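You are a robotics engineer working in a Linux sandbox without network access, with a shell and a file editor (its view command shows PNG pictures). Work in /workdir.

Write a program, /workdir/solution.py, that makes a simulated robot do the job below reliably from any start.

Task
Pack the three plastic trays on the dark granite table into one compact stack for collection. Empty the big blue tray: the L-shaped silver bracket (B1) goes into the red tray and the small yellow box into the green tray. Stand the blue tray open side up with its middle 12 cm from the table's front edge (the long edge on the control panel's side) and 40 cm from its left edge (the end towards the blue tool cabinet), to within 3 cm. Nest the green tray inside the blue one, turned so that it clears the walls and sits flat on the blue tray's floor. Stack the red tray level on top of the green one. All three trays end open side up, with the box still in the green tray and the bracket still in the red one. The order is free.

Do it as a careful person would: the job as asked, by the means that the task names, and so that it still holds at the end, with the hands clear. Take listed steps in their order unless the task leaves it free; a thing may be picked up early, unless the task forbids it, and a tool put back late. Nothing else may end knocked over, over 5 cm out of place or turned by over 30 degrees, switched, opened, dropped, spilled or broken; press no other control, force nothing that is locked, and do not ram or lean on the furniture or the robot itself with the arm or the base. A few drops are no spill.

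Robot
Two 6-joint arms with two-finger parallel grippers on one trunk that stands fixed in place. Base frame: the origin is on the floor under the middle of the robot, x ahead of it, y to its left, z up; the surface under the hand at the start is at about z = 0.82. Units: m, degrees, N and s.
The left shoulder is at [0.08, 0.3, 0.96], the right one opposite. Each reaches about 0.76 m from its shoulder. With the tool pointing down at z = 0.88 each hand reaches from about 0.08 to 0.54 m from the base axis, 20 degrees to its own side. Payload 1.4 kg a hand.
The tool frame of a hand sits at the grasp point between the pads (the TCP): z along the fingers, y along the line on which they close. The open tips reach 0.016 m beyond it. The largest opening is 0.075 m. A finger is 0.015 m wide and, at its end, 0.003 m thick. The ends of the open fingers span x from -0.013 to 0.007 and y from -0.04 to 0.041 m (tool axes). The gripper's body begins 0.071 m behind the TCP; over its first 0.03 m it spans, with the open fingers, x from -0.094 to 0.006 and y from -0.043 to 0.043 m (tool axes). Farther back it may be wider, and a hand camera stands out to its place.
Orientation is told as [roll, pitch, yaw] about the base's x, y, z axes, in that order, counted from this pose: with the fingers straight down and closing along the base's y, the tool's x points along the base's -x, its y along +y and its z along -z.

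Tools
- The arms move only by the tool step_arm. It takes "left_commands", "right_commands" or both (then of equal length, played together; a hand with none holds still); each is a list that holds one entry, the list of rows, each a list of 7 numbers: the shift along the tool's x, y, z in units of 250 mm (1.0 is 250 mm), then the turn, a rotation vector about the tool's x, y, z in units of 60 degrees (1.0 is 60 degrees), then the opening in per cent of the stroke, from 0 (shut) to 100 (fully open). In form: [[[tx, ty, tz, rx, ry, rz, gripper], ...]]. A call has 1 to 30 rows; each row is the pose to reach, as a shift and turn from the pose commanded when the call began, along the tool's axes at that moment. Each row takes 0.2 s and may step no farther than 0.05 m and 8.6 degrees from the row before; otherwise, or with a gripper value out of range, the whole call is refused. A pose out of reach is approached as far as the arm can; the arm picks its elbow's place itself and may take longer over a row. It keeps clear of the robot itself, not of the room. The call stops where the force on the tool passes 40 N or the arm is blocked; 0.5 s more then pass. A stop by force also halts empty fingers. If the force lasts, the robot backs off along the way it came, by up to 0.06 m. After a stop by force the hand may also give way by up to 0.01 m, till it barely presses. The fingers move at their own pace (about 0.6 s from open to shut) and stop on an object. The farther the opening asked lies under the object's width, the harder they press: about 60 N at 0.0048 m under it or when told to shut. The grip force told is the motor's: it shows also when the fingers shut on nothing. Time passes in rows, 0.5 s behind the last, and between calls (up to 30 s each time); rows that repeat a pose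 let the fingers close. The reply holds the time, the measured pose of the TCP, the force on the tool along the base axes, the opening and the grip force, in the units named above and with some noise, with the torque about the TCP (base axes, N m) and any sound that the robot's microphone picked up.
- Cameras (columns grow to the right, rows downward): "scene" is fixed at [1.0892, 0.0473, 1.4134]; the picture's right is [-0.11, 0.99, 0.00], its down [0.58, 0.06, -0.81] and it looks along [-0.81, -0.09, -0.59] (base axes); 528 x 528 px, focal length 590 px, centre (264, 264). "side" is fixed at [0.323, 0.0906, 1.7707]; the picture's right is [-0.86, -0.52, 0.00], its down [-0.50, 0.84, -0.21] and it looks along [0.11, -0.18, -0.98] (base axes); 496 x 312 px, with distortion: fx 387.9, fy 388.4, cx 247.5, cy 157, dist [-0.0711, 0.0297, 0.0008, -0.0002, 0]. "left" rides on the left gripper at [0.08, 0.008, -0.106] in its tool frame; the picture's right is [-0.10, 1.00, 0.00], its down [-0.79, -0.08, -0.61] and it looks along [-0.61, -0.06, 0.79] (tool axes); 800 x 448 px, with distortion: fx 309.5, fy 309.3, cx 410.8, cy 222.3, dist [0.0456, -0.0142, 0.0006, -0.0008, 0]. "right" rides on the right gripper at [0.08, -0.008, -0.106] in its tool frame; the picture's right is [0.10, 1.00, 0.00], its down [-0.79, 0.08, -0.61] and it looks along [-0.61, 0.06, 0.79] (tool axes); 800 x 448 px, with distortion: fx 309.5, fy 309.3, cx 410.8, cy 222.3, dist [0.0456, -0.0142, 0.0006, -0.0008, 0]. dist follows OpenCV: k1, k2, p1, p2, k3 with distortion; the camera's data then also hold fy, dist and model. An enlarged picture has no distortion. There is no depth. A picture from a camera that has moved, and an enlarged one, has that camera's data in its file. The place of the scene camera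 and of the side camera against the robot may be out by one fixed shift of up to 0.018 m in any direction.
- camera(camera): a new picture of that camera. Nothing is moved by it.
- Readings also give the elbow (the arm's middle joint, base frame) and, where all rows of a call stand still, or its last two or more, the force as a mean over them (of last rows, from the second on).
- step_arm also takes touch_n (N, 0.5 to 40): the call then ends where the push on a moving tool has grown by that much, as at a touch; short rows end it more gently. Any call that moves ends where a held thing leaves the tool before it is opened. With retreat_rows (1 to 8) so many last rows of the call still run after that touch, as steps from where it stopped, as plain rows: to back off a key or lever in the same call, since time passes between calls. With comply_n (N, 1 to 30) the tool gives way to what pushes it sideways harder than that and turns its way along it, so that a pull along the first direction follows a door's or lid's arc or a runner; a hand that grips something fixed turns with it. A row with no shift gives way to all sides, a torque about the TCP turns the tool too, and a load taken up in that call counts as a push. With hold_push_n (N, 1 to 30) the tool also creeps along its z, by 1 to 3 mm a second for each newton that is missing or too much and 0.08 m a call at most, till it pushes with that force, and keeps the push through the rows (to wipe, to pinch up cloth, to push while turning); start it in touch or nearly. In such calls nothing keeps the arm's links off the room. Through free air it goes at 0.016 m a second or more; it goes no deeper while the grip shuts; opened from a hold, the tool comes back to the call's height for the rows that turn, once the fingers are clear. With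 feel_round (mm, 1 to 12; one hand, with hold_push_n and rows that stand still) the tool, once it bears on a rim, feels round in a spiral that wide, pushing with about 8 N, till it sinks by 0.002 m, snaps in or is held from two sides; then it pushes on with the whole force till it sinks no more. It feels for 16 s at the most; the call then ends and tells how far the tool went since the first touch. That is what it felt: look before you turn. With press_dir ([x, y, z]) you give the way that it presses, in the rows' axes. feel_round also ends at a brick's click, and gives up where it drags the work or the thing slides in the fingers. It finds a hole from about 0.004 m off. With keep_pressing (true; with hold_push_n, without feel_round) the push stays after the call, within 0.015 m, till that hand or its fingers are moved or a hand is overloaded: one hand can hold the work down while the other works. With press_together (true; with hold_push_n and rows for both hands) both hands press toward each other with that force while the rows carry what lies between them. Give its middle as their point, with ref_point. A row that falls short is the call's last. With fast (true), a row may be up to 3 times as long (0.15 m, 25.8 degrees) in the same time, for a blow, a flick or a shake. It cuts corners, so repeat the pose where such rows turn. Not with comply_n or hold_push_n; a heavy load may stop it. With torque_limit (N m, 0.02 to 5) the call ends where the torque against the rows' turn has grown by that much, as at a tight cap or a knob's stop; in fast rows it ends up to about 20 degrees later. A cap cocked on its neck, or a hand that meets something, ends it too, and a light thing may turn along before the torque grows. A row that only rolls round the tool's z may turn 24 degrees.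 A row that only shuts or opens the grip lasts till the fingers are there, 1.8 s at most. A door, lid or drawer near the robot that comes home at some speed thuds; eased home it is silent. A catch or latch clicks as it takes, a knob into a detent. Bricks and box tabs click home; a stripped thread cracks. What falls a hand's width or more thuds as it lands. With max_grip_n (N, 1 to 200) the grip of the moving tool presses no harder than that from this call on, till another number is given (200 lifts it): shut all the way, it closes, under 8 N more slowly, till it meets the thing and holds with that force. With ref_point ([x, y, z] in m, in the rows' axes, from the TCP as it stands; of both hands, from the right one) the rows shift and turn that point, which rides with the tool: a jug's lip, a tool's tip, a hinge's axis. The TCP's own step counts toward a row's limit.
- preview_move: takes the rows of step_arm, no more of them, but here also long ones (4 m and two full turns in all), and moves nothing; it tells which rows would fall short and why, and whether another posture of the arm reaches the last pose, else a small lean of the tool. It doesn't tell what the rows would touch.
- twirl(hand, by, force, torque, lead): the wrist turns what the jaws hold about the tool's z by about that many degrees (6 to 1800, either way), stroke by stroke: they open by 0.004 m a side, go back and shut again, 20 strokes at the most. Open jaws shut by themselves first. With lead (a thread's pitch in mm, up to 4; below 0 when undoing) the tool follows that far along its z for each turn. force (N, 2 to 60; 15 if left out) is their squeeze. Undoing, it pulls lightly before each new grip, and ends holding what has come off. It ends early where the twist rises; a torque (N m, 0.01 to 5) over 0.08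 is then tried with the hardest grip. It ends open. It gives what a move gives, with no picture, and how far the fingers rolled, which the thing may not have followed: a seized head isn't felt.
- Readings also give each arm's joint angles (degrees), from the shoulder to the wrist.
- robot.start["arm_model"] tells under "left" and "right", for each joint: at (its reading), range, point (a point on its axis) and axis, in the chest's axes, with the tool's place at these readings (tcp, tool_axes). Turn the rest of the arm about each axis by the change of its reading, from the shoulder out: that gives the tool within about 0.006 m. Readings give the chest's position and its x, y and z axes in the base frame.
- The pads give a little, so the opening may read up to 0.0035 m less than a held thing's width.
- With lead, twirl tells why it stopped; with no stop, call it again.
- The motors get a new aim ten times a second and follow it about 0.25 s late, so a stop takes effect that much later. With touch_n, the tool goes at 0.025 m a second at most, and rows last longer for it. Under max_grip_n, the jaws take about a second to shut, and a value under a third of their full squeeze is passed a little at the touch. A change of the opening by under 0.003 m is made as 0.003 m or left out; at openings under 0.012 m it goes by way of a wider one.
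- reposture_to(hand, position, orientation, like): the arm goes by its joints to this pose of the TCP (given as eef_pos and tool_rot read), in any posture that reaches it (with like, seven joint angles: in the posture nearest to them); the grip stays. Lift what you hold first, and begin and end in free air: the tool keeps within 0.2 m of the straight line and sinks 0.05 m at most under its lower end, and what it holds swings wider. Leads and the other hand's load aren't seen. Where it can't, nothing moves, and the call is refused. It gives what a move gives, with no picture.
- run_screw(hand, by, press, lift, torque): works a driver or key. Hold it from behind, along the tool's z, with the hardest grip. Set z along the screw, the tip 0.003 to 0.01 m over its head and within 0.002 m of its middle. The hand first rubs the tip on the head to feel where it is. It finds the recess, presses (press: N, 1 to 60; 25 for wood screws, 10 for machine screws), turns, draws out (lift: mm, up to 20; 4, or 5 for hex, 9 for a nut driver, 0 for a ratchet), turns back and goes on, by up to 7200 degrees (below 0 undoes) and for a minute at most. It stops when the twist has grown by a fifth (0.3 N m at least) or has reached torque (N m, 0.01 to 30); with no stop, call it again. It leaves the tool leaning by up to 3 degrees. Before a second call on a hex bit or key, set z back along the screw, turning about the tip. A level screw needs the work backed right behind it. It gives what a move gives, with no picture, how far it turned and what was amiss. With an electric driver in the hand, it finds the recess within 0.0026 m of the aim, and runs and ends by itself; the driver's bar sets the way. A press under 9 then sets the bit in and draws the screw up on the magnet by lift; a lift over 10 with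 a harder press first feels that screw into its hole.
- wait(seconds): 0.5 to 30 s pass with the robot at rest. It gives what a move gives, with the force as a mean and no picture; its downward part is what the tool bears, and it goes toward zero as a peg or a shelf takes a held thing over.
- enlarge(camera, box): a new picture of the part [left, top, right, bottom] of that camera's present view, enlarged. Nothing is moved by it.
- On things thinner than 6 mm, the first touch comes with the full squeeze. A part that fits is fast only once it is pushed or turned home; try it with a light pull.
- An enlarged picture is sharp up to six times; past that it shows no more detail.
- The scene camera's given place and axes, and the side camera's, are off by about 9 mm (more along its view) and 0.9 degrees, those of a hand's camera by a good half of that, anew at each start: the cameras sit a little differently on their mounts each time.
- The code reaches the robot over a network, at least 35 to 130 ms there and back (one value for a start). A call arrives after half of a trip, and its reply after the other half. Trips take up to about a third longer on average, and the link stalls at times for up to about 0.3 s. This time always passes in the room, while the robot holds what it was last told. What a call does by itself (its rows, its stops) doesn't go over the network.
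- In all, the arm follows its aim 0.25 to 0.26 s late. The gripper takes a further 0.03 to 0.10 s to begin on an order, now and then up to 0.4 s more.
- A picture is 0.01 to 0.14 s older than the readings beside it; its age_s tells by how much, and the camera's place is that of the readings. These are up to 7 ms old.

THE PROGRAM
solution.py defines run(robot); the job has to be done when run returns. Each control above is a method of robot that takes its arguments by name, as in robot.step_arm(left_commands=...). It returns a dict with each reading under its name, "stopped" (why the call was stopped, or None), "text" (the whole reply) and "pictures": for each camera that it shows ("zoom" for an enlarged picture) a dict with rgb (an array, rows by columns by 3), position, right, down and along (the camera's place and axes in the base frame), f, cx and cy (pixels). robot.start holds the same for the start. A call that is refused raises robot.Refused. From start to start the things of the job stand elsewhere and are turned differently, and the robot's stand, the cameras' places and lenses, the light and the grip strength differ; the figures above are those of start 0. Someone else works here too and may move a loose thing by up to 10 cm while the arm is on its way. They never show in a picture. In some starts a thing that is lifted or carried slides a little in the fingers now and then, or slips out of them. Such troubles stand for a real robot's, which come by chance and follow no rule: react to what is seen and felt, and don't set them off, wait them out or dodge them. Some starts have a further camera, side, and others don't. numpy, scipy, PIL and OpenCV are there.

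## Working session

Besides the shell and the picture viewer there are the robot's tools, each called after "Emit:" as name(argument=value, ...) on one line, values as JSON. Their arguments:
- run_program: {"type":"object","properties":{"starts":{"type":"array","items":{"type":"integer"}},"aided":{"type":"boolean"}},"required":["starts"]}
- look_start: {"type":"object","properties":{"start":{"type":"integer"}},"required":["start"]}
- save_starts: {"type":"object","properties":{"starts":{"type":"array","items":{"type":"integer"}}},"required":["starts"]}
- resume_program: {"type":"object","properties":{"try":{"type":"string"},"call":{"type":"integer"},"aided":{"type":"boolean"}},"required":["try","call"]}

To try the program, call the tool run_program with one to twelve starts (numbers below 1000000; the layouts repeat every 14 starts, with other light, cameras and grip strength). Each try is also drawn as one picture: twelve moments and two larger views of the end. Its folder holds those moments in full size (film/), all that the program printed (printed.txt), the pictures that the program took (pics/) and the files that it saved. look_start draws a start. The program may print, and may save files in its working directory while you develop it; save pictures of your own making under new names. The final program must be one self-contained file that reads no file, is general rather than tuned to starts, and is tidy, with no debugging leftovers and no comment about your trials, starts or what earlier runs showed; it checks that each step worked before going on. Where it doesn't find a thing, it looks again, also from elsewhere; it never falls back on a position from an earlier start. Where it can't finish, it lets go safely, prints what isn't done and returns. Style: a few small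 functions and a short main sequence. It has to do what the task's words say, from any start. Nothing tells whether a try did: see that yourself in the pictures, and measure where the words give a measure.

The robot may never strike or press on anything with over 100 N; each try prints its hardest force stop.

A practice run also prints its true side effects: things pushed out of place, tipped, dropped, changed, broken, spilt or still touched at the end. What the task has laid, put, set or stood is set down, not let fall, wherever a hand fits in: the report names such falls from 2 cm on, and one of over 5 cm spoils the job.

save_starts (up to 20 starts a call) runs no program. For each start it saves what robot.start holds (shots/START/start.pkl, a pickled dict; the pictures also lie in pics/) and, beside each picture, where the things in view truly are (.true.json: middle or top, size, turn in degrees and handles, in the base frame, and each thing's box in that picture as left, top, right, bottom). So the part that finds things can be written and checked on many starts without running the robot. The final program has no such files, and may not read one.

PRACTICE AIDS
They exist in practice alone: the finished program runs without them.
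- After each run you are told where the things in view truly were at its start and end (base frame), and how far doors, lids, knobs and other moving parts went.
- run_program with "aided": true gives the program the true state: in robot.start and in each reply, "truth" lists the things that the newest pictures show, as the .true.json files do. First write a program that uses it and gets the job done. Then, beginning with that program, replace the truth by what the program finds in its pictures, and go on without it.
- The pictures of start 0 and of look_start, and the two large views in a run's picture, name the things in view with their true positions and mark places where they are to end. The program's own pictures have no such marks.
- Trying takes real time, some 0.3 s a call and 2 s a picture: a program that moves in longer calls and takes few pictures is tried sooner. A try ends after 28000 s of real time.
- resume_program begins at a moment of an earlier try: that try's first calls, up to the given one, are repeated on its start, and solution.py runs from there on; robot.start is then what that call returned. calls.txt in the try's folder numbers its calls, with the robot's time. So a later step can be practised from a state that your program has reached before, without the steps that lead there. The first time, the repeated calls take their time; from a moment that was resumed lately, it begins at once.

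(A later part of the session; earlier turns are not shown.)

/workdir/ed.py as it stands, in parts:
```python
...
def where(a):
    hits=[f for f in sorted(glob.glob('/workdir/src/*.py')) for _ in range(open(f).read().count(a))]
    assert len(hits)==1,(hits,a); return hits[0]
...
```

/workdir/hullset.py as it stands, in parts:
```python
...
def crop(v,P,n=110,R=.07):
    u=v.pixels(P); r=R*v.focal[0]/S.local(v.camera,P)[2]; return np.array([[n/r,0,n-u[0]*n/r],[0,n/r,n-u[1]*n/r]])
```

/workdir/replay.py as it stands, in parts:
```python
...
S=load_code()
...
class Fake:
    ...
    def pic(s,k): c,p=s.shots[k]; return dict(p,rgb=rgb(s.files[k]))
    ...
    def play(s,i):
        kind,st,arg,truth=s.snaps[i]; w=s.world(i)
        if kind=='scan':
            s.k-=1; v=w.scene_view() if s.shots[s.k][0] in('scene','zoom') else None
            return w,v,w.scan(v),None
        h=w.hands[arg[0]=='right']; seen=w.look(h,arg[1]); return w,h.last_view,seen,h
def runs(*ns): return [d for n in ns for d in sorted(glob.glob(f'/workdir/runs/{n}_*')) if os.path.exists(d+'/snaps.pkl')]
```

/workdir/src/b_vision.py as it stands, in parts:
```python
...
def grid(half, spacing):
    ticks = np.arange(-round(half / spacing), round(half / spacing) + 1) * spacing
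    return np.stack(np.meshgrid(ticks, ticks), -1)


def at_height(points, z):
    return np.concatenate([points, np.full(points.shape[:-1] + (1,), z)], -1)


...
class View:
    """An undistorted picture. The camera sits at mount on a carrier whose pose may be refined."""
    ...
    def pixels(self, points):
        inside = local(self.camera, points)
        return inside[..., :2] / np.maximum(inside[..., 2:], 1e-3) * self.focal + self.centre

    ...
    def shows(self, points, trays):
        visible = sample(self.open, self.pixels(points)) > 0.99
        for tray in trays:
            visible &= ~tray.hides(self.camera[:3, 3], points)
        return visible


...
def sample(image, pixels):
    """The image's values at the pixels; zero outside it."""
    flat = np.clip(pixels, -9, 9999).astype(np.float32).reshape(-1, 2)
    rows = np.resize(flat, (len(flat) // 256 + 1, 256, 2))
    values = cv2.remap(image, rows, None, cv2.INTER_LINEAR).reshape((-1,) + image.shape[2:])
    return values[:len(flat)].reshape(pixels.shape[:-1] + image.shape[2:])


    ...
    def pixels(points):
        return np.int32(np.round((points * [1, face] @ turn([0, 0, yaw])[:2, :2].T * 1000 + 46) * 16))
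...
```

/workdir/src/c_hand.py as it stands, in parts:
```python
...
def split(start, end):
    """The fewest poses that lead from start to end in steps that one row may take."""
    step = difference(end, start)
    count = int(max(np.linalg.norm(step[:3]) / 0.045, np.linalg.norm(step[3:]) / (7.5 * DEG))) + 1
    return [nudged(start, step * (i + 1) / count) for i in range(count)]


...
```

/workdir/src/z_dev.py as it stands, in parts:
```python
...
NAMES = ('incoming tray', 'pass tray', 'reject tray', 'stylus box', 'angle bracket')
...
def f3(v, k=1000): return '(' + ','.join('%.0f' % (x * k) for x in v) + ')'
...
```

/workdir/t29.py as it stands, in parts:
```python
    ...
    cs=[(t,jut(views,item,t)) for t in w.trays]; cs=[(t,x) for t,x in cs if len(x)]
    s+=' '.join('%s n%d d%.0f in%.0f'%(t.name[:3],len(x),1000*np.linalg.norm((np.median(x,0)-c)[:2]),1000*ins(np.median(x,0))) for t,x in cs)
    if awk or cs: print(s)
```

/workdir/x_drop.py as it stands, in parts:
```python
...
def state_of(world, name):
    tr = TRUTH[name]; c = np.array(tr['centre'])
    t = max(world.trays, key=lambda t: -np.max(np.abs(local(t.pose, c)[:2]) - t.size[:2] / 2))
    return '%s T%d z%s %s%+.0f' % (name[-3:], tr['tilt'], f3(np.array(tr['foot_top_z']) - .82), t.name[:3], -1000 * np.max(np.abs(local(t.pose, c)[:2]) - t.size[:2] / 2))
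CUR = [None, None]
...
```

Emit:
run_program(starts=[0,1,2,3,4,5,6,7,8,9], aided=true)

```text
start 0: the program ran to its end; ended at 334 s after 189 calls; force stops 0; side effects: none; picture: runs/020_start0/film.png
truly, at the start (base frame, m): angle bracket middle [0.606, 0.075, 0.831], turned -90.0 degrees; reject tray middle [0.486, 0.229, 0.837], turned -9.0 degrees; stylus box middle [0.603, -0.015, 0.832], turned 0.0 degrees; pass tray middle [0.466, -0.227, 0.837], turned -148.0 degrees; incoming tray middle [0.573, 0.047, 0.834], turned -90.0 degrees; granite table middle [1.0, -0.43, 0.755], turned -90.0 degrees; program dial middle [0.69, -0.294, 0.852], turned to 0.0 degrees (shut 0.0, open 150.0); speed dial middle [0.69, -0.228, 0.852], turned to 75.0 degrees (shut 0.0, open 150.0); minus y key middle [0.696, -0.378, 0.847], slid to -0.0 (shut 0.0, open 0.003); minus x key middle [0.726, -0.348, 0.847], slid to -0.0 (shut 0.0, open 0.003); plus x key middle [0.726, -0.408, 0.847], slid to -0.0 (shut 0.0, open 0.003); back light switch middle [0.756, -0.29, 0.846], turned to -11.0 degrees (shut -11.0, open 11.0); dome light switch middle [0.756, -0.255, 0.846], turned to -11.0 degrees (shut -11.0, open 11.0); plus y key middle [0.756, -0.378, 0.847], slid to -0.0 (shut 0.0, open 0.003); ring light switch middle [0.756, -0.22, 0.846], turned to 11.0 degrees (shut -11.0, open 11.0); run key middle [0.704, -0.54, 0.847], slid to -0.0 (shut 0.0, open 0.003)
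truly, at the end (base frame, m): angle bracket middle [0.497, 0.136, 0.843], turned -141.0 degrees; reject tray middle [0.488, 0.236, 0.837], turned -5.0 degrees; stylus box middle [0.543, -0.124, 0.828], turned 50.0 degrees; pass tray middle [0.466, -0.227, 0.837], turned -148.0 degrees; incoming tray middle [0.517, 0.004, 0.834], turned -89.0 degrees; granite table middle [1.0, -0.43, 0.755], turned -90.0 degrees; program dial middle [0.69, -0.294, 0.852], turned to 0.0 degrees (shut 0.0, open 150.0); minus y key middle [0.696, -0.378, 0.847], slid to -0.0 (shut 0.0, open 0.003); down key middle [0.704, -0.454, 0.847], slid to -0.0 (shut 0.0, open 0.003); speed dial middle [0.69, -0.228, 0.852], turned to 75.0 degrees (shut 0.0, open 150.0); minus x key middle [0.726, -0.348, 0.847], slid to -0.0 (shut 0.0, open 0.003); plus x key middle [0.726, -0.408, 0.847], slid to -0.0 (shut 0.0, open 0.003); park key middle [0.704, -0.5, 0.847], slid to -0.0 (shut 0.0, open 0.003); run key middle [0.704, -0.54, 0.847], slid to -0.0 (shut 0.0, open 0.003); plus y key middle [0.756, -0.378, 0.847], slid to -0.0 (shut 0.0, open 0.003); up key middle [0.751, -0.454, 0.847], slid to -0.0 (shut 0.0, open 0.003)
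truly, parts that move: program dial turns from 0 (shut) to 150 (open) degrees: 0 at the start, 0 to 0 on the way, 0 at the end; speed dial turns from 0 (shut) to 150 (open) degrees: 75 at the start, 75 to 75 on the way, 75 at the end; minus y key slides from 0 (shut) to 3 (open) mm: -0 at the start, -0 to -0 on the way, -0 at the end; minus x key slides from 0 (shut) to 3 (open) mm: -0 at the start, -0 to -0 on the way, -0 at the end; plus x key slides from 0 (shut) to 3 (open) mm: -0 at the start, -0 to -0 on the way, -0 at the end; back light switch turns from -11 (shut) to 11 (open) degrees: -11 at the start, -11 to -11 on the way, -11 at the end; dome light switch turns from -11 (shut) to 11 (open) degrees: -11 at the start, -11 to -11 on the way, -11 at the end; plus y key slides from 0 (shut) to 3 (open) mm: -0 at the start, -0 to -0 on the way, -0 at the end
Stopped: the bracket was not found. Not in place: bracket, yellow box, green tray, red tray.

start 1: the program ran to its end; ended at 244 s after 129 calls; force stops 0; side effects: none; picture: runs/020_start1/film.png
truly, at the start (base frame, m): angle bracket middle [0.579, -0.063, 0.831], turned -90.0 degrees; reject tray middle [0.52, 0.172, 0.837], turned -131.0 degrees; stylus box middle [0.576, -0.153, 0.832], turned 0.0 degrees; pass tray middle [0.449, -0.338, 0.837], turned 16.0 degrees; incoming tray middle [0.546, -0.091, 0.834], turned -90.0 degrees; granite table middle [0.95, -0.48, 0.755], turned -90.0 degrees; speed dial middle [0.64, -0.278, 0.852], turned to 75.0 degrees (shut 0.0, open 150.0); program dial middle [0.64, -0.344, 0.852], turned to 0.0 degrees (shut 0.0, open 150.0); minus y key middle [0.646, -0.428, 0.847], slid to -0.0 (shut 0.0, open 0.003); minus x key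 middle [0.676, -0.398, 0.847], slid to -0.0 (shut 0.0, open 0.003); dome light switch middle [0.706, -0.305, 0.846], turned to -11.0 degrees (shut -11.0, open 11.0); back light switch middle [0.706, -0.34, 0.846], turned to -11.0 degrees (shut -11.0, open 11.0); ring light switch middle [0.706, -0.27, 0.846], turned to 11.0 degrees (shut -11.0, open 11.0); plus x key middle [0.676, -0.458, 0.847], slid to -0.0 (shut 0.0, open 0.003); down key middle [0.654, -0.504, 0.847], slid to -0.0 (shut 0.0, open 0.003); plus y key middle [0.706, -0.428, 0.847], slid to -0.0 (shut 0.0, open 0.003)
truly, at the end (base frame, m): angle bracket middle [0.503, 0.024, 0.846], turned -42.0 degrees; reject tray middle [0.52, 0.172, 0.837], turned -131.0 degrees; stylus box middle [0.494, -0.098, 0.832], turned -6.0 degrees; pass tray middle [0.449, -0.338, 0.837], turned 16.0 degrees; incoming tray middle [0.463, -0.044, 0.834], turned -90.0 degrees; granite table middle [0.95, -0.48, 0.755], turned -90.0 degrees; program dial middle [0.64, -0.344, 0.852], turned to 0.0 degrees (shut 0.0, open 150.0); speed dial middle [0.64, -0.278, 0.852], turned to 75.0 degrees (shut 0.0, open 150.0); minus y key middle [0.646, -0.428, 0.847], slid to -0.0 (shut 0.0, open 0.003); minus x key middle [0.676, -0.398, 0.847], slid to -0.0 (shut 0.0, open 0.003); down key middle [0.654, -0.504, 0.847], slid to -0.0 (shut 0.0, open 0.003); plus x key middle [0.676, -0.458, 0.847], slid to -0.0 (shut 0.0, open 0.003); back light switch middle [0.706, -0.34, 0.846], turned to -11.0 degrees (shut -11.0, open 11.0); park key middle [0.654, -0.55, 0.847], slid to -0.0 (shut 0.0, open 0.003); dome light switch middle [0.706, -0.305, 0.846], turned to -11.0 degrees (shut -11.0, open 11.0); plus y key middle [0.706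, -0.428, 0.847], slid to -0.0 (shut 0.0, open 0.003)
truly, parts that move: speed dial turns from 0 (shut) to 150 (open) degrees: 75 at the start, 75 to 75 on the way, 75 at the end; program dial turns from 0 (shut) to 150 (open) degrees: 0 at the start, 0 to 0 on the way, 0 at the end; minus y key slides from 0 (shut) to 3 (open) mm: -0 at the start, -0 to -0 on the way, -0 at the end; minus x key slides from 0 (shut) to 3 (open) mm: -0 at the start, -0 to -0 on the way, -0 at the end; dome light switch turns from -11 (shut) to 11 (open) degrees: -11 at the start, -11 to -11 on the way, -11 at the end; back light switch turns from -11 (shut) to 11 (open) degrees: -11 at the start, -11 to -11 on the way, -11 at the end; ring light switch turns from -11 (shut) to 11 (open) degrees: 11 at the start, 11 to 11 on the way, 11 at the end; plus x key slides from 0 (shut) to 3 (open) mm: -0 at the start, -0 to -0 on the way, -0 at the end
ution.py", line 1447, in pack
    raise SystemError('experiment over')
SystemError: experiment over

start 2: the program ran to its end; ended at 443 s after 240 calls; force stops 0; side effects: none; picture: runs/020_start2/film.png
truly, at the start (base frame, m): angle bracket middle [0.622, 0.064, 0.831], turned -90.0 degrees; reject tray middle [0.524, 0.265, 0.837], turned -160.0 degrees; stylus box middle [0.619, -0.026, 0.832], turned 0.0 degrees; pass tray middle [0.531, -0.204, 0.837], turned 117.0 degrees; incoming tray middle [0.589, 0.036, 0.834], turned -90.0 degrees; granite table middle [1.0, -0.43, 0.755], turned -90.0 degrees; program dial middle [0.69, -0.294, 0.852], turned to 0.0 degrees (shut 0.0, open 150.0); speed dial middle [0.69, -0.228, 0.852], turned to 75.0 degrees (shut 0.0, open 150.0); minus y key middle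 [0.696, -0.378, 0.847], slid to -0.0 (shut 0.0, open 0.003); minus x key middle [0.726, -0.348, 0.847], slid to -0.0 (shut 0.0, open 0.003); down key middle [0.704, -0.454, 0.847], slid to -0.0 (shut 0.0, open 0.003); plus x key middle [0.726, -0.408, 0.847], slid to -0.0 (shut 0.0, open 0.003); back light switch middle [0.756, -0.29, 0.846], turned to -11.0 degrees (shut -11.0, open 11.0); dome light switch middle [0.756, -0.255, 0.846], turned to -11.0 degrees (shut -11.0, open 11.0); park key middle [0.704, -0.5, 0.847], slid to -0.0 (shut 0.0, open 0.003); plus y key middle [0.756, -0.378, 0.847], slid to -0.0 (shut 0.0, open 0.003)
truly, at the end (base frame, m): angle bracket middle [0.566, 0.044, 0.831], turned -7.0 degrees; reject tray middle [0.524, 0.265, 0.837], turned -160.0 degrees; stylus box middle [0.525, -0.187, 0.832], turned -32.0 degrees; pass tray middle [0.531, -0.204, 0.837], turned 117.0 degrees; incoming tray middle [0.527, 0.01, 0.834], turned -96.0 degrees; granite table middle [1.0, -0.43, 0.755], turned -90.0 degrees; program dial middle [0.69, -0.294, 0.852], turned to 0.0 degrees (shut 0.0, open 150.0); minus y key middle [0.696, -0.378, 0.847], slid to -0.0 (shut 0.0, open 0.003); down key middle [0.704, -0.454, 0.847], slid to -0.0 (shut 0.0, open 0.003); speed dial middle [0.69, -0.228, 0.852], turned to 75.0 degrees (shut 0.0, open 150.0); minus x key middle [0.726, -0.348, 0.847], slid to -0.0 (shut 0.0, open 0.003); plus x key middle [0.726, -0.408, 0.847], slid to -0.0 (shut 0.0, open 0.003); park key middle [0.704, -0.5, 0.847], slid to -0.0 (shut 0.0, open 0.003); run key middle [0.704, -0.54, 0.847], slid to -0.0 (shut 0.0, open 0.003); plus y key middle [0.756, -0.378, 0.847], slid to -0.0 (shut 0.0, open 0.003); up key middle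 [0.751, -0.454, 0.847], slid to -0.0 (shut 0.0, open 0.003)
truly, parts that move: program dial turns from 0 (shut) to 150 (open) degrees: 0 at the start, 0 to 0 on the way, 0 at the end; speed dial turns from 0 (shut) to 150 (open) degrees: 75 at the start, 75 to 75 on the way, 75 at the end; minus y key slides from 0 (shut) to 3 (open) mm: -0 at the start, -0 to -0 on the way, -0 at the end; minus x key slides from 0 (shut) to 3 (open) mm: -0 at the start, -0 to -0 on the way, -0 at the end; down key slides from 0 (shut) to 3 (open) mm: -0 at the start, -0 to -0 on the way, -0 at the end; plus x key slides from 0 (shut) to 3 (open) mm: -0 at the start, -0 to -0 on the way, -0 at the end; back light switch turns from -11 (shut) to 11 (open) degrees: -11 at the start, -11 to -11 on the way, -11 at the end; dome light switch turns from -11 (shut) to 11 (open) degrees: -11 at the start, -11 to -11 on the way, -11 at the end
ution.py", line 1447, in pack
    raise SystemError('experiment over')
SystemError: experiment over

start 3: the program ran to its end; ended at 246 s after 134 calls; force stops 0; side effects: none; picture: runs/020_start3/film.png
truly, at the start (base frame, m): angle bracket middle [0.624, 0.011, 0.831], turned -90.0 degrees; reject tray middle [0.493, 0.28, 0.837], turned 39.0 degrees; stylus box middle [0.621, -0.079, 0.832], turned 0.0 degrees; pass tray middle [0.487, -0.226, 0.837], turned -33.0 degrees; incoming tray middle [0.591, -0.017, 0.834], turned -90.0 degrees; granite table middle [0.95, -0.43, 0.755], turned -90.0 degrees; program dial middle [0.64, -0.294, 0.852], turned to 0.0 degrees (shut 0.0, open 150.0); speed dial middle [0.64, -0.228, 0.852], turned to 75.0 degrees (shut 0.0, open 150.0); minus y key middle [0.646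, -0.378, 0.847], slid to -0.0 (shut 0.0, open 0.003); minus x key middle [0.676, -0.348, 0.847], slid to -0.0 (shut 0.0, open 0.003); down key middle [0.654, -0.454, 0.847], slid to -0.0 (shut 0.0, open 0.003); plus x key middle [0.676, -0.408, 0.847], slid to -0.0 (shut 0.0, open 0.003); back light switch middle [0.706, -0.29, 0.846], turned to -11.0 degrees (shut -11.0, open 11.0); dome light switch middle [0.706, -0.255, 0.846], turned to -11.0 degrees (shut -11.0, open 11.0); plus y key middle [0.706, -0.378, 0.847], slid to -0.0 (shut 0.0, open 0.003); ring light switch middle [0.706, -0.22, 0.846], turned to 11.0 degrees (shut -11.0, open 11.0)
truly, at the end (base frame, m): angle bracket middle [0.482, 0.027, 0.845], turned -93.0 degrees; reject tray middle [0.493, 0.28, 0.837], turned 39.0 degrees; stylus box middle [0.472, -0.11, 0.832], turned 17.0 degrees; pass tray middle [0.489, -0.253, 0.837], turned -25.0 degrees; incoming tray middle [0.458, -0.082, 0.834], turned -93.0 degrees; granite table middle [0.95, -0.43, 0.755], turned -90.0 degrees; minus y key middle [0.646, -0.378, 0.847], slid to -0.0 (shut 0.0, open 0.003); program dial middle [0.64, -0.294, 0.852], turned to 0.0 degrees (shut 0.0, open 150.0); down key middle [0.654, -0.454, 0.847], slid to -0.0 (shut 0.0, open 0.003); speed dial middle [0.64, -0.228, 0.852], turned to 75.0 degrees (shut 0.0, open 150.0); minus x key middle [0.676, -0.348, 0.847], slid to -0.0 (shut 0.0, open 0.003); plus x key middle [0.676, -0.408, 0.847], slid to -0.0 (shut 0.0, open 0.003); park key middle [0.654, -0.5, 0.847], slid to -0.0 (shut 0.0, open 0.003); run key middle [0.654, -0.54, 0.847], slid to -0.0 (shut 0.0, open 0.003); plus y key middle [0.706, -0.378, 0.847], slid to -0.0 (shut 0.0, open 0.003);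 up key middle [0.701, -0.454, 0.847], slid to -0.0 (shut 0.0, open 0.003)
truly, parts that move: program dial turns from 0 (shut) to 150 (open) degrees: 0 at the start, 0 to 0 on the way, 0 at the end; speed dial turns from 0 (shut) to 150 (open) degrees: 75 at the start, 75 to 75 on the way, 75 at the end; minus y key slides from 0 (shut) to 3 (open) mm: -0 at the start, -0 to -0 on the way, -0 at the end; minus x key slides from 0 (shut) to 3 (open) mm: -0 at the start, -0 to -0 on the way, -0 at the end; down key slides from 0 (shut) to 3 (open) mm: -0 at the start, -0 to -0 on the way, -0 at the end; plus x key slides from 0 (shut) to 3 (open) mm: -0 at the start, -0 to -0 on the way, -0 at the end; back light switch turns from -11 (shut) to 11 (open) degrees: -11 at the start, -11 to -11 on the way, -11 at the end; dome light switch turns from -11 (shut) to 11 (open) degrees: -11 at the start, -11 to -11 on the way, -11 at the end
ution.py", line 1447, in pack
    raise SystemError('experiment over')
SystemError: experiment over

start 4: the program ran to its end; ended at 384 s after 204 calls; force stops 0; side effects: none; picture: runs/020_start4/film.png
truly, at the start (base frame, m): angle bracket middle [0.63, -0.027, 0.831], turned -90.0 degrees; reject tray middle [0.551, 0.176, 0.837], turned 65.0 degrees; stylus box middle [0.627, -0.117, 0.832], turned 0.0 degrees; pass tray middle [0.509, -0.337, 0.837], turned 38.0 degrees; incoming tray middle [0.597, -0.055, 0.834], turned -90.0 degrees; granite table middle [1.0, -0.48, 0.755], turned -90.0 degrees; speed dial middle [0.69, -0.278, 0.852], turned to 75.0 degrees (shut 0.0, open 150.0); program dial middle [0.69, -0.344, 0.852], turned to 0.0 degrees (shut 0.0, open 150.0); minus y key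 middle [0.696, -0.428, 0.847], slid to -0.0 (shut 0.0, open 0.003); minus x key middle [0.726, -0.398, 0.847], slid to -0.0 (shut 0.0, open 0.003); dome light switch middle [0.756, -0.305, 0.846], turned to -11.0 degrees (shut -11.0, open 11.0); ring light switch middle [0.756, -0.27, 0.846], turned to 11.0 degrees (shut -11.0, open 11.0); back light switch middle [0.756, -0.34, 0.846], turned to -11.0 degrees (shut -11.0, open 11.0); plus x key middle [0.726, -0.458, 0.847], slid to -0.0 (shut 0.0, open 0.003); down key middle [0.704, -0.504, 0.847], slid to -0.0 (shut 0.0, open 0.003); plus y key middle [0.756, -0.428, 0.847], slid to -0.0 (shut 0.0, open 0.003)
truly, at the end (base frame, m): angle bracket middle [0.495, 0.184, 0.831], turned 147.0 degrees; reject tray middle [0.523, 0.189, 0.837], turned 56.0 degrees; stylus box middle [0.519, -0.306, 0.832], turned -2.0 degrees; pass tray middle [0.509, -0.337, 0.837], turned 37.0 degrees; incoming tray middle [0.512, -0.049, 0.834], turned -90.0 degrees; granite table middle [1.0, -0.48, 0.755], turned -90.0 degrees; program dial middle [0.69, -0.344, 0.852], turned to 0.0 degrees (shut 0.0, open 150.0); minus y key middle [0.696, -0.428, 0.847], slid to -0.0 (shut 0.0, open 0.003); speed dial middle [0.69, -0.278, 0.852], turned to 75.0 degrees (shut 0.0, open 150.0); minus x key middle [0.726, -0.398, 0.847], slid to -0.0 (shut 0.0, open 0.003); down key middle [0.704, -0.504, 0.847], slid to -0.0 (shut 0.0, open 0.003); plus x key middle [0.726, -0.458, 0.847], slid to -0.0 (shut 0.0, open 0.003); park key middle [0.704, -0.55, 0.847], slid to -0.0 (shut 0.0, open 0.003); back light switch middle [0.756, -0.34, 0.846], turned to -11.0 degrees (shut -11.0, open 11.0); plus y key middle [0.756, -0.428, 0.847],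 slid to -0.0 (shut 0.0, open 0.003); dome light switch middle [0.756, -0.305, 0.846], turned to -11.0 degrees (shut -11.0, open 11.0)
truly, parts that move: speed dial turns from 0 (shut) to 150 (open) degrees: 75 at the start, 75 to 75 on the way, 75 at the end; program dial turns from 0 (shut) to 150 (open) degrees: 0 at the start, 0 to 0 on the way, 0 at the end; minus y key slides from 0 (shut) to 3 (open) mm: -0 at the start, -0 to -0 on the way, -0 at the end; minus x key slides from 0 (shut) to 3 (open) mm: -0 at the start, -0 to -0 on the way, -0 at the end; dome light switch turns from -11 (shut) to 11 (open) degrees: -11 at the start, -11 to -11 on the way, -11 at the end; ring light switch turns from -11 (shut) to 11 (open) degrees: 11 at the start, 11 to 11 on the way, 11 at the end; back light switch turns from -11 (shut) to 11 (open) degrees: -11 at the start, -11 to -11 on the way, -11 at the end; plus x key slides from 0 (shut) to 3 (open) mm: -0 at the start, -0 to -0 on the way, -0 at the end
ution.py", line 1447, in pack
    raise SystemError('experiment over')
SystemError: experiment over

start 5: the program ran to its end; ended at 302 s after 175 calls; force stops 0; side effects: none; picture: runs/020_start5/film.png
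truly, at the start (base frame, m): angle bracket middle [0.578, 0.076, 0.831], turned -90.0 degrees; reject tray middle [0.463, 0.262, 0.837], turned -129.0 degrees; stylus box middle [0.575, -0.014, 0.832], turned 0.0 degrees; pass tray middle [0.437, -0.248, 0.837], turned -44.0 degrees; incoming tray middle [0.545, 0.048, 0.834], turned -90.0 degrees; granite table middle [0.95, -0.38, 0.755], turned -90.0 degrees; program dial middle [0.64, -0.244, 0.852], turned to 0.0 degrees (shut 0.0, open 150.0); minus y key middle [0.646, -0.328, 0.847], slid to -0.0 (shut 0.0, open 0.003); speed dial middle [0.64, -0.178, 0.852], turned to 75.0 degrees (shut 0.0, open 150.0); down key middle [0.654, -0.404, 0.847], slid to -0.0 (shut 0.0, open 0.003); minus x key middle [0.676, -0.298, 0.847], slid to -0.0 (shut 0.0, open 0.003); plus x key middle [0.676, -0.358, 0.847], slid to -0.0 (shut 0.0, open 0.003); park key middle [0.654, -0.45, 0.847], slid to -0.0 (shut 0.0, open 0.003); plus y key middle [0.706, -0.328, 0.847], slid to -0.0 (shut 0.0, open 0.003); back light switch middle [0.706, -0.24, 0.846], turned to -11.0 degrees (shut -11.0, open 11.0); run key middle [0.654, -0.49, 0.847], slid to -0.0 (shut 0.0, open 0.003)
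truly, at the end (base frame, m): angle bracket middle [0.479, 0.165, 0.827], turned -149.0 degrees; reject tray middle [0.462, 0.265, 0.837], turned -131.0 degrees; stylus box middle [0.465, -0.145, 0.831], turned -43.0 degrees; pass tray middle [0.437, -0.248, 0.837], turned -44.0 degrees; incoming tray middle [0.465, 0.049, 0.834], turned -89.0 degrees; granite table middle [0.95, -0.38, 0.755], turned -90.0 degrees; minus y key middle [0.646, -0.328, 0.847], slid to -0.0 (shut 0.0, open 0.003); down key middle [0.654, -0.404, 0.847], slid to -0.0 (shut 0.0, open 0.003); park key middle [0.654, -0.45, 0.847], slid to -0.0 (shut 0.0, open 0.003); program dial middle [0.64, -0.244, 0.852], turned to 0.0 degrees (shut 0.0, open 150.0); run key middle [0.654, -0.49, 0.847], slid to -0.0 (shut 0.0, open 0.003); plus x key middle [0.676, -0.358, 0.847], slid to -0.0 (shut 0.0, open 0.003); minus x key middle [0.676, -0.298, 0.847], slid to -0.0 (shut 0.0, open 0.003); up key middle [0.701, -0.404, 0.847], slid to -0.0 (shut 0.0, open 0.003); speed dial middle [0.64, -0.178, 0.852], turned to 75.0 degrees (shut 0.0, open 150.0); zero key middle [0.701, -0.45, 0.847], slid to -0.0 (shut 0.0, open 0.003)
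truly, parts that move: program dial turns from 0 (shut) to 150 (open) degrees: 0 at the start, 0 to 0 on the way, 0 at the end; minus y key slides from 0 (shut) to 3 (open) mm: -0 at the start, -0 to -0 on the way, -0 at the end; speed dial turns from 0 (shut) to 150 (open) degrees: 75 at the start, 75 to 75 on the way, 75 at the end; down key slides from 0 (shut) to 3 (open) mm: -0 at the start, -0 to -0 on the way, -0 at the end; minus x key slides from 0 (shut) to 3 (open) mm: -0 at the start, -0 to -0 on the way, -0 at the end; plus x key slides from 0 (shut) to 3 (open) mm: -0 at the start, -0 to -0 on the way, -0 at the end; park key slides from 0 (shut) to 3 (open) mm: -0 at the start, -0 to -0 on the way, -0 at the end; plus y key slides from 0 (shut) to 3 (open) mm: -0 at the start, -0 to -0 on the way, -0 at the end
ution.py", line 1447, in pack
    raise SystemError('experiment over')
SystemError: experiment over

start 6: the program ran to its end; ended at 178 s after 93 calls; force stops 0; side effects: none; picture: runs/020_start6/film.png
truly, at the start (base frame, m): angle bracket middle [0.632, -0.025, 0.831], turned -90.0 degrees; reject tray middle [0.499, 0.166, 0.837], turned 124.0 degrees; stylus box middle [0.629, -0.115, 0.832], turned 0.0 degrees; pass tray middle [0.518, -0.331, 0.837], turned 20.0 degrees; incoming tray middle [0.599, -0.053, 0.834], turned -90.0 degrees; granite table middle [0.95, -0.48, 0.755], turned -90.0 degrees; speed dial middle [0.64, -0.278, 0.852], turned to 75.0 degrees (shut 0.0, open 150.0); program dial middle [0.64, -0.344, 0.852], turned to 0.0 degrees (shut 0.0, open 150.0); minus y key middle [0.646, -0.428, 0.847], slid to -0.0 (shut 0.0, open 0.003); minus x key middle [0.676, -0.398, 0.847],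 slid to -0.0 (shut 0.0, open 0.003); dome light switch middle [0.706, -0.305, 0.846], turned to -11.0 degrees (shut -11.0, open 11.0); back light switch middle [0.706, -0.34, 0.846], turned to -11.0 degrees (shut -11.0, open 11.0); ring light switch middle [0.706, -0.27, 0.846], turned to 11.0 degrees (shut -11.0, open 11.0); plus x key middle [0.676, -0.458, 0.847], slid to -0.0 (shut 0.0, open 0.003); down key middle [0.654, -0.504, 0.847], slid to -0.0 (shut 0.0, open 0.003); plus y key middle [0.706, -0.428, 0.847], slid to -0.0 (shut 0.0, open 0.003)
truly, at the end (base frame, m): angle bracket middle [0.504, 0.063, 0.843], turned -7.0 degrees; reject tray middle [0.499, 0.166, 0.837], turned 124.0 degrees; stylus box middle [0.49, -0.112, 0.832], turned 0.0 degrees; pass tray middle [0.518, -0.331, 0.837], turned 20.0 degrees; incoming tray middle [0.461, -0.05, 0.834], turned -90.0 degrees; granite table middle [0.95, -0.48, 0.755], turned -90.0 degrees; program dial middle [0.64, -0.344, 0.852], turned to 0.0 degrees (shut 0.0, open 150.0); minus y key middle [0.646, -0.428, 0.847], slid to -0.0 (shut 0.0, open 0.003); speed dial middle [0.64, -0.278, 0.852], turned to 75.0 degrees (shut 0.0, open 150.0); minus x key middle [0.676, -0.398, 0.847], slid to -0.0 (shut 0.0, open 0.003); down key middle [0.654, -0.504, 0.847], slid to -0.0 (shut 0.0, open 0.003); plus x key middle [0.676, -0.458, 0.847], slid to -0.0 (shut 0.0, open 0.003); park key middle [0.654, -0.55, 0.847], slid to -0.0 (shut 0.0, open 0.003); back light switch middle [0.706, -0.34, 0.846], turned to -11.0 degrees (shut -11.0, open 11.0); plus y key middle [0.706, -0.428, 0.847], slid to -0.0 (shut 0.0, open 0.003); dome light switch middle [0.706, -0.305, 0.846], turned to -11.0 degrees (shut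 -11.0, open 11.0)
truly, parts that move: speed dial turns from 0 (shut) to 150 (open) degrees: 75 at the start, 75 to 75 on the way, 75 at the end; program dial turns from 0 (shut) to 150 (open) degrees: 0 at the start, 0 to 0 on the way, 0 at the end; minus y key slides from 0 (shut) to 3 (open) mm: -0 at the start, -0 to -0 on the way, -0 at the end; minus x key slides from 0 (shut) to 3 (open) mm: -0 at the start, -0 to -0 on the way, -0 at the end; dome light switch turns from -11 (shut) to 11 (open) degrees: -11 at the start, -11 to -11 on the way, -11 at the end; back light switch turns from -11 (shut) to 11 (open) degrees: -11 at the start, -11 to -11 on the way, -11 at the end; ring light switch turns from -11 (shut) to 11 (open) degrees: 11 at the start, 11 to 11 on the way, 11 at the end; plus x key slides from 0 (shut) to 3 (open) mm: -0 at the start, -0 to -0 on the way, -0 at the end
Stopped: the bracket was not found. Not in place: bracket, yellow box, green tray, red tray.

start 7: the program ran to its end; ended at 208 s after 114 calls; force stops 0; side effects: none; picture: runs/020_start7/film.png
truly, at the start (base frame, m): angle bracket middle [0.569, -0.041, 0.831], turned -90.0 degrees; reject tray middle [0.47, 0.185, 0.837], turned 0.0 degrees; stylus box middle [0.566, -0.131, 0.832], turned 0.0 degrees; pass tray middle [0.481, -0.322, 0.837], turned -11.0 degrees; incoming tray middle [0.536, -0.069, 0.834], turned -90.0 degrees; granite table middle [0.95, -0.48, 0.755], turned -90.0 degrees; speed dial middle [0.64, -0.278, 0.852], turned to 75.0 degrees (shut 0.0, open 150.0); program dial middle [0.64, -0.344, 0.852], turned to 0.0 degrees (shut 0.0, open 150.0); minus y key middle [0.646, -0.428, 0.847], slid to -0.0 (shut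 0.0, open 0.003); minus x key middle [0.676, -0.398, 0.847], slid to -0.0 (shut 0.0, open 0.003); dome light switch middle [0.706, -0.305, 0.846], turned to -11.0 degrees (shut -11.0, open 11.0); back light switch middle [0.706, -0.34, 0.846], turned to -11.0 degrees (shut -11.0, open 11.0); ring light switch middle [0.706, -0.27, 0.846], turned to 11.0 degrees (shut -11.0, open 11.0); plus x key middle [0.676, -0.458, 0.847], slid to -0.0 (shut 0.0, open 0.003); down key middle [0.654, -0.504, 0.847], slid to -0.0 (shut 0.0, open 0.003); plus y key middle [0.706, -0.428, 0.847], slid to -0.0 (shut 0.0, open 0.003)
truly, at the end (base frame, m): angle bracket middle [0.474, 0.104, 0.843], turned 23.0 degrees; reject tray middle [0.47, 0.185, 0.837], turned 0.0 degrees; stylus box middle [0.501, -0.155, 0.828], turned 9.0 degrees; pass tray middle [0.481, -0.322, 0.837], turned -11.0 degrees; incoming tray middle [0.462, -0.045, 0.834], turned -89.0 degrees; granite table middle [0.95, -0.48, 0.755], turned -90.0 degrees; program dial middle [0.64, -0.344, 0.852], turned to 0.0 degrees (shut 0.0, open 150.0); speed dial middle [0.64, -0.278, 0.852], turned to 75.0 degrees (shut 0.0, open 150.0); minus y key middle [0.646, -0.428, 0.847], slid to -0.0 (shut 0.0, open 0.003); minus x key middle [0.676, -0.398, 0.847], slid to -0.0 (shut 0.0, open 0.003); down key middle [0.654, -0.504, 0.847], slid to -0.0 (shut 0.0, open 0.003); plus x key middle [0.676, -0.458, 0.847], slid to -0.0 (shut 0.0, open 0.003); back light switch middle [0.706, -0.34, 0.846], turned to -11.0 degrees (shut -11.0, open 11.0); park key middle [0.654, -0.55, 0.847], slid to -0.0 (shut 0.0, open 0.003); dome light switch middle [0.706, -0.305, 0.846], turned to -11.0 degrees (shut -11.0, open 11.0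); plus y key middle [0.706, -0.428, 0.847], slid to -0.0 (shut 0.0, open 0.003)
truly, parts that move: speed dial turns from 0 (shut) to 150 (open) degrees: 75 at the start, 75 to 75 on the way, 75 at the end; program dial turns from 0 (shut) to 150 (open) degrees: 0 at the start, 0 to 0 on the way, 0 at the end; minus y key slides from 0 (shut) to 3 (open) mm: -0 at the start, -0 to -0 on the way, -0 at the end; minus x key slides from 0 (shut) to 3 (open) mm: -0 at the start, -0 to -0 on the way, -0 at the end; dome light switch turns from -11 (shut) to 11 (open) degrees: -11 at the start, -11 to -11 on the way, -11 at the end; back light switch turns from -11 (shut) to 11 (open) degrees: -11 at the start, -11 to -11 on the way, -11 at the end; ring light switch turns from -11 (shut) to 11 (open) degrees: 11 at the start, 11 to 11 on the way, 11 at the end; plus x key slides from 0 (shut) to 3 (open) mm: -0 at the start, -0 to -0 on the way, -0 at the end
ution.py", line 1447, in pack
    raise SystemError('experiment over')
SystemError: experiment over

start 8: the program ran to its end; ended at 239 s after 121 calls; force stops 0; side effects: none; picture: runs/020_start8/film.png
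truly, at the start (base frame, m): angle bracket middle [0.621, 0.002, 0.831], turned -90.0 degrees; reject tray middle [0.474, 0.158, 0.837], turned -17.0 degrees; stylus box middle [0.618, -0.088, 0.832], turned 0.0 degrees; pass tray middle [0.535, -0.336, 0.837], turned 13.0 degrees; incoming tray middle [0.588, -0.026, 0.834], turned -90.0 degrees; granite table middle [1.0, -0.48, 0.755], turned -90.0 degrees; speed dial middle [0.69, -0.278, 0.852], turned to 75.0 degrees (shut 0.0, open 150.0); program dial middle [0.69, -0.344, 0.852], turned to 0.0 degrees (shut 0.0, open 150.0); minus y key middle [0.696, -0.428, 0.847], slid to -0.0 (shut 0.0, open 0.003); minus x key middle [0.726, -0.398, 0.847], slid to -0.0 (shut 0.0, open 0.003); dome light switch middle [0.756, -0.305, 0.846], turned to -11.0 degrees (shut -11.0, open 11.0); ring light switch middle [0.756, -0.27, 0.846], turned to 11.0 degrees (shut -11.0, open 11.0); back light switch middle [0.756, -0.34, 0.846], turned to -11.0 degrees (shut -11.0, open 11.0); plus x key middle [0.726, -0.458, 0.847], slid to -0.0 (shut 0.0, open 0.003); down key middle [0.704, -0.504, 0.847], slid to -0.0 (shut 0.0, open 0.003); plus y key middle [0.756, -0.428, 0.847], slid to -0.0 (shut 0.0, open 0.003)
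truly, at the end (base frame, m): angle bracket middle [0.427, 0.068, 0.843], turned -63.0 degrees; reject tray middle [0.474, 0.159, 0.837], turned -17.0 degrees; stylus box middle [0.545, -0.108, 0.832], turned 0.0 degrees; pass tray middle [0.535, -0.336, 0.837], turned 13.0 degrees; incoming tray middle [0.515, -0.045, 0.834], turned -90.0 degrees; granite table middle [1.0, -0.48, 0.755], turned -90.0 degrees; program dial middle [0.69, -0.344, 0.852], turned to 0.0 degrees (shut 0.0, open 150.0); minus y key middle [0.696, -0.428, 0.847], slid to -0.0 (shut 0.0, open 0.003); speed dial middle [0.69, -0.278, 0.852], turned to 75.0 degrees (shut 0.0, open 150.0); minus x key middle [0.726, -0.398, 0.847], slid to -0.0 (shut 0.0, open 0.003); down key middle [0.704, -0.504, 0.847], slid to -0.0 (shut 0.0, open 0.003); plus x key middle [0.726, -0.458, 0.847], slid to -0.0 (shut 0.0, open 0.003); park key middle [0.704, -0.55, 0.847], slid to -0.0 (shut 0.0, open 0.003); back light switch middle [0.756, -0.34, 0.846], turned to -11.0 degrees (shut -11.0, open 11.0); plus y key middle [0.756, -0.428, 0.847], slid to -0.0 (shut 0.0, open 0.003); dome light switch middle [0.756, -0.305, 0.846], turned to -11.0 degrees (shut -11.0, open 11.0)
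truly, parts that move: speed dial turns from 0 (shut) to 150 (open) degrees: 75 at the start, 75 to 75 on the way, 75 at the end; program dial turns from 0 (shut) to 150 (open) degrees: 0 at the start, 0 to 0 on the way, 0 at the end; minus y key slides from 0 (shut) to 3 (open) mm: -0 at the start, -0 to -0 on the way, -0 at the end; minus x key slides from 0 (shut) to 3 (open) mm: -0 at the start, -0 to -0 on the way, -0 at the end; dome light switch turns from -11 (shut) to 11 (open) degrees: -11 at the start, -11 to -11 on the way, -11 at the end; ring light switch turns from -11 (shut) to 11 (open) degrees: 11 at the start, 11 to 11 on the way, 11 at the end; back light switch turns from -11 (shut) to 11 (open) degrees: -11 at the start, -11 to -11 on the way, -11 at the end; plus x key slides from 0 (shut) to 3 (open) mm: -0 at the start, -0 to -0 on the way, -0 at the end
Stopped: the bracket was not found. Not in place: bracket, yellow box, green tray, red tray.

start 9: the program ran to its end; ended at 175 s after 91 calls; force stops 0; side effects: none; picture: runs/020_start9/film.png
truly, at the start (base frame, m): angle bracket middle [0.604, 0.083, 0.831], turned -90.0 degrees; reject tray middle [0.518, 0.272, 0.837], turned -157.0 degrees; stylus box middle [0.601, -0.007, 0.832], turned 0.0 degrees; pass tray middle [0.46, -0.193, 0.837], turned 14.0 degrees; incoming tray middle [0.571, 0.055, 0.834], turned -90.0 degrees; granite table middle [0.95, -0.43, 0.755], turned -90.0 degrees; program dial middle [0.64, -0.294, 0.852], turned to 0.0 degrees (shut 0.0, open 150.0); speed dial middle [0.64, -0.228, 0.852], turned to 75.0 degrees (shut 0.0, open 150.0); minus y key middle [0.646, -0.378, 0.847], slid to -0.0 (shut 0.0, open 0.003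); minus x key middle [0.676, -0.348, 0.847], slid to -0.0 (shut 0.0, open 0.003); plus x key middle [0.676, -0.408, 0.847], slid to -0.0 (shut 0.0, open 0.003); down key middle [0.654, -0.454, 0.847], slid to -0.0 (shut 0.0, open 0.003); back light switch middle [0.706, -0.29, 0.846], turned to -11.0 degrees (shut -11.0, open 11.0); dome light switch middle [0.706, -0.255, 0.846], turned to -11.0 degrees (shut -11.0, open 11.0); plus y key middle [0.706, -0.378, 0.847], slid to -0.0 (shut 0.0, open 0.003); ring light switch middle [0.706, -0.22, 0.846], turned to 11.0 degrees (shut -11.0, open 11.0)
truly, at the end (base frame, m): angle bracket middle [0.498, 0.125, 0.85], turned 29.0 degrees; reject tray middle [0.518, 0.272, 0.837], turned -157.0 degrees; stylus box middle [0.495, -0.058, 0.832], turned 1.0 degrees; pass tray middle [0.46, -0.193, 0.837], turned 14.0 degrees; incoming tray middle [0.465, 0.004, 0.834], turned -89.0 degrees; granite table middle [0.95, -0.43, 0.755], turned -90.0 degrees; program dial middle [0.64, -0.294, 0.852], turned to 0.0 degrees (shut 0.0, open 150.0); minus y key middle [0.646, -0.378, 0.847], slid to -0.0 (shut 0.0, open 0.003); speed dial middle [0.64, -0.228, 0.852], turned to 75.0 degrees (shut 0.0, open 150.0); down key middle [0.654, -0.454, 0.847], slid to -0.0 (shut 0.0, open 0.003); minus x key middle [0.676, -0.348, 0.847], slid to -0.0 (shut 0.0, open 0.003); plus x key middle [0.676, -0.408, 0.847], slid to -0.0 (shut 0.0, open 0.003); park key middle [0.654, -0.5, 0.847], slid to -0.0 (shut 0.0, open 0.003); run key middle [0.654, -0.54, 0.847], slid to -0.0 (shut 0.0, open 0.003); plus y key middle [0.706, -0.378, 0.847], slid to -0.0 (shut 0.0, open 0.003); back light switch middle [0.706, -0.29, 0.846], turned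 to -11.0 degrees (shut -11.0, open 11.0)
truly, parts that move: program dial turns from 0 (shut) to 150 (open) degrees: 0 at the start, 0 to 0 on the way, 0 at the end; speed dial turns from 0 (shut) to 150 (open) degrees: 75 at the start, 75 to 75 on the way, 75 at the end; minus y key slides from 0 (shut) to 3 (open) mm: -0 at the start, -0 to -0 on the way, -0 at the end; minus x key slides from 0 (shut) to 3 (open) mm: -0 at the start, -0 to -0 on the way, -0 at the end; plus x key slides from 0 (shut) to 3 (open) mm: -0 at the start, -0 to -0 on the way, -0 at the end; down key slides from 0 (shut) to 3 (open) mm: -0 at the start, -0 to -0 on the way, -0 at the end; back light switch turns from -11 (shut) to 11 (open) degrees: -11 at the start, -11 to -11 on the way, -11 at the end; dome light switch turns from -11 (shut) to 11 (open) degrees: -11 at the start, -11 to -11 on the way, -11 at the end
Stopped: the bracket was not found. Not in place: bracket, yellow box, green tray, red tray.
```

```bash
cd /workdir && for s in 0 1 2 3 4 5 6 7 8 9; do echo "$s: $(grep -a '^INJECT' runs/020_start$s/dev.txt | sed 's/INJECT //' | tr '\n' '|')"; done
```

```text
0: drop ket T180 z(4,19) red+30|end ket T180 z(4,19) red+29|drop box T180 z(0,16) blu-32|end box T180 z(0,16) blu-31|drop ket T0 z(0,15) red-34|end ket T0 z(0,15) red-37|drop ket T180 z(0,15) red-36|end ket T180 z(0,15) red-35|drop ket T90 z(0,46) blu-39|end ket T90 z(0,46) blu-38|
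1: drop ket T39 z(4,53) blu+9|push along ket T39 z(4,53) blu+9|push along ket T24 z(4,48) blu+25|push along ket T24 z(4,48) blu+25|push along ket T24 z(4,48) blu+25|end ket T24 z(4,48) blu+25|drop box T0 z(4,20) blu+36|end box T0 z(4,20) blu+37|
2: drop ket T180 z(0,15) red-41|end ket T180 z(0,15) red-41|drop box T0 z(35,51) gre+6|push inward box T0 z(35,51) gre+6|end box T180 z(4,20) gre+45|drop ket T0 z(4,19) red+28|push inward ket T0 z(4,19) red+28|end ket T0 z(4,19) red+28|drop ket T90 z(4,50) blu+29|push along ket T90 z(4,50) blu+29|push along ket T90 z(4,50) blu+6|push along ket T90 z(4,50) blu+7|end ket T180 z(4,19) blu+18|
3: drop ket T39 z(0,49) blu-15|push inward ket T39 z(0,49) blu-15|push inward ket T39 z(0,49) blu+39|push inward ket T40 z(0,50) blu+48|push inward ket T40 z(0,50) blu+48|end ket T40 z(0,50) blu+48|drop box T180 z(4,20) blu+51|end box T180 z(4,20) blu+51|
4: drop ket T0 z(35,50) red-3|push inward ket T0 z(35,50) red-3|push inward ket T46 z(4,58) red+15|end ket T0 z(4,19) red+41|drop box T0 z(35,51) gre+3|push along box T0 z(35,51) gre+2|end box T0 z(4,20) gre+36|drop ket T90 z(4,50) red+19|push along ket T90 z(4,50) red+19|push along ket T90 z(4,50) red-5|end ket T180 z(4,19) red+0|
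5: drop ket T0 z(4,19) blu+37|end ket T0 z(4,19) blu+38|drop box T90 z(0,22) gre-37|end box T90 z(0,22) gre-37|drop ket T90 z(0,46) blu+6|push along ket T90 z(0,46) blu+6|push along ket T90 z(0,46) blu-2|push along ket T90 z(0,46) blu-5|push along ket T68 z(-2,49) red-13|end ket T68 z(-2,49) red-13|
6: drop ket T90 z(0,46) blu-17|end ket T90 z(0,46) blu-18|
7: drop ket T90 z(0,46) red-28|end ket T90 z(0,46) red-27|drop box T180 z(0,16) blu-13|end box T180 z(0,16) blu-13|
8: drop ket T48 z(0,55) red-20|push along ket T48 z(0,55) red-19|push along ket T36 z(0,55) red-25|end ket T90 z(0,46) blu-22|
9: drop ket T90 z(0,60) blu-29|end ket T90 z(0,60) blu-28|
```

```bash
cd /workdir && cat > set20.py <<'EOF'
from replay import *
import re
def cases20(run='020'):
    out=[]
    for d in sorted(runs(run),key=lambda d:int(d.split('start')[1])):
        f=Fake(d); sn=f.snaps; i=0
        while i+2<len(sn):
            tri=sn[i:i+3]
            ok=all(s[0]=='look' and s[2][1] is None and all(h['held'] is None for h in s[1]['hands']) for s in tri) and tri[0][1]['place'] is not None
            lost=[k for k in (3,4) if sn[i][1]['things'][k][3]]
            z=[s[1]['hands'][s[2][0]=='right']['reading'][2,3] for s in tri] if ok else [0]
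            if ok and lost and all(abs(x-.96)<.012 for x in z):
                views=[]
                for j in range(i,i+3): w,v,_,h=f.play(j); views.append(v)
                k=f.k
                while f.shots[k][0]!='zoom' and k<f.k+3: k+=1
                if f.shots[k][0]=='zoom':
                    views.append(S.View(f.pic(k),w.scene_pose)); name=S.NAMES[lost[-1]]
                    out.append((d.split('start')[1]+'/%d'%sn[i][1]['n'],name,w,views,sn[i][1]['things'][lost[-1]][0],sn[i+2][3][name]))
                i+=3
            else: i+=1
    return out
EOF
cat > t30.py <<'EOF'
from set20 import *
from hullset import cases,crop
from scipy import ndimage
def jut(views,item,aim):
    pts=np.stack([S.at_height(aim[:2,3]+S.grid(0.08,0.002),S.TABLE_Z+z) for z in np.arange(0.038,0.062,0.002)]); P=pts.reshape(-1,3)
    votes=sum(v.shows(P,[])*np.where(S.sample(v.colours[item.colour],v.pixels(P))>1,1,-2) for v in views)
    lab,n=ndimage.label(votes.reshape(pts.shape[:3])>=3)
    return sorted([pts[lab==i+1] for i in range(n)],key=len,reverse=True)
rows=[]; last=None
for d,name,w,views,aim,tr in cases20():
    item=w.box if 'box' in name else w.bracket; c=np.array(tr['centre'])
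    if last is not None and np.linalg.norm(c-last)<.002: continue
    last=c; cs=jut(views,item,aim); awk=tr['foot_top_z'][1]>.82+.03
    s='%s%6s %s T%3d z%s aim%.0f '%('*' if awk else ' ',d,name[-3:],tr['tilt'],S.f3(np.array(tr['foot_top_z'])-.82),1000*np.linalg.norm(aim[:2,3]-c[:2]))
    s+=' '.join('n%d d%.0f'%(len(x),1000*np.linalg.norm((x.mean(0)-c)[:2])) for x in cs[:3])
    if awk or cs: print(s)
    if awk and item is w.bracket:
        ims=[]
        for v in views:
            M=crop(v,c,65,.06); im=cv2.warpAffine(np.clip(v.image*(0.6+.4*v.open[...,None]),0,255).astype(np.uint8),M,(130,130))[:,:,::-1].copy()
            if cs:
                m=np.zeros((130,130),np.uint8)
                for u in v.pixels(cs[0])@M[:,:2].T+M[:,2]: cv2.circle(m,tuple(u.round().astype(int)),1,1,-1)
                cv2.drawContours(im,cv2.findContours(m,0,1)[0],-1,(0,255,0),1)
            ims.append(im)
        r=np.hstack(ims); cv2.putText(r,d,(2,14),0,.5,(0,255,255),1); rows.append(r)
rows+=[0*rows[0]]*(-len(rows)%3)
cv2.imwrite('m.png',np.vstack([np.hstack(rows[i:i+3]) for i in range(0,len(rows),3)]))
EOF
export OMP_NUM_THREADS=1; python3 t30.py
```

```text
   0/98 ket T  0 z(0,15) aim33 n1 d9
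  0/123 ket T180 z(0,15) aim29 n27 d2 n2 d65
* 0/147 ket T 90 z(0,46) aim39 n303 d20
*  1/76 ket T 24 z(4,48) aim19 n557 d19 n4 d18 n3 d16
   2/50 ket T180 z(0,15) aim67 n397 d19
*  2/83 box T  0 z(35,51) aim6 n2274 d2 n1 d3 n1 d25
  2/140 ket T  0 z(4,19) aim76 n167 d8 n2 d4
* 2/181 ket T 90 z(4,50) aim18 n514 d19
* 2/196 ket T 90 z(4,50) aim72 n590 d16 n3 d137 n2 d132
*  3/53 ket T 39 z(0,49) aim21 n226 d21 n21 d19 n19 d16
*  3/67 ket T 39 z(0,49) aim38 n480 d16 n12 d40 n7 d38
*  3/81 ket T 40 z(0,50) aim33 n295 d17 n84 d41 n2 d37
*  4/53 ket T  0 z(35,50) aim12 n1999 d9 n1 d18
*  4/69 ket T 46 z(4,58) aim14 n222 d22
* 4/107 box T  0 z(35,51) aim1 n2639 d1
* 4/146 ket T 90 z(4,50) aim31 n278 d20
* 4/154 ket T 90 z(4,50) aim67 n315 d18
*  5/99 ket T 90 z(0,46) aim11 n1120 d3
* 5/113 ket T 90 z(0,46) aim36 n1390 d3
* 5/127 ket T 90 z(0,46) aim58 n1069 d3 n318 d143 n1 d17
* 5/142 ket T 68 z(-2,49) aim32 n1270 d12 n4 d24
*  6/51 ket T 90 z(0,46) aim27 n382 d15
*  7/60 ket T 90 z(0,46) aim25 n345 d16
*  8/49 ket T 48 z(0,55) aim21 n807 d21 n1 d18
*  8/79 ket T 90 z(0,46) aim56 n407 d22 n70 d27 n3 d40
*  9/49 ket T 90 z(0,60) aim21 n249 d15 n1 d15
```

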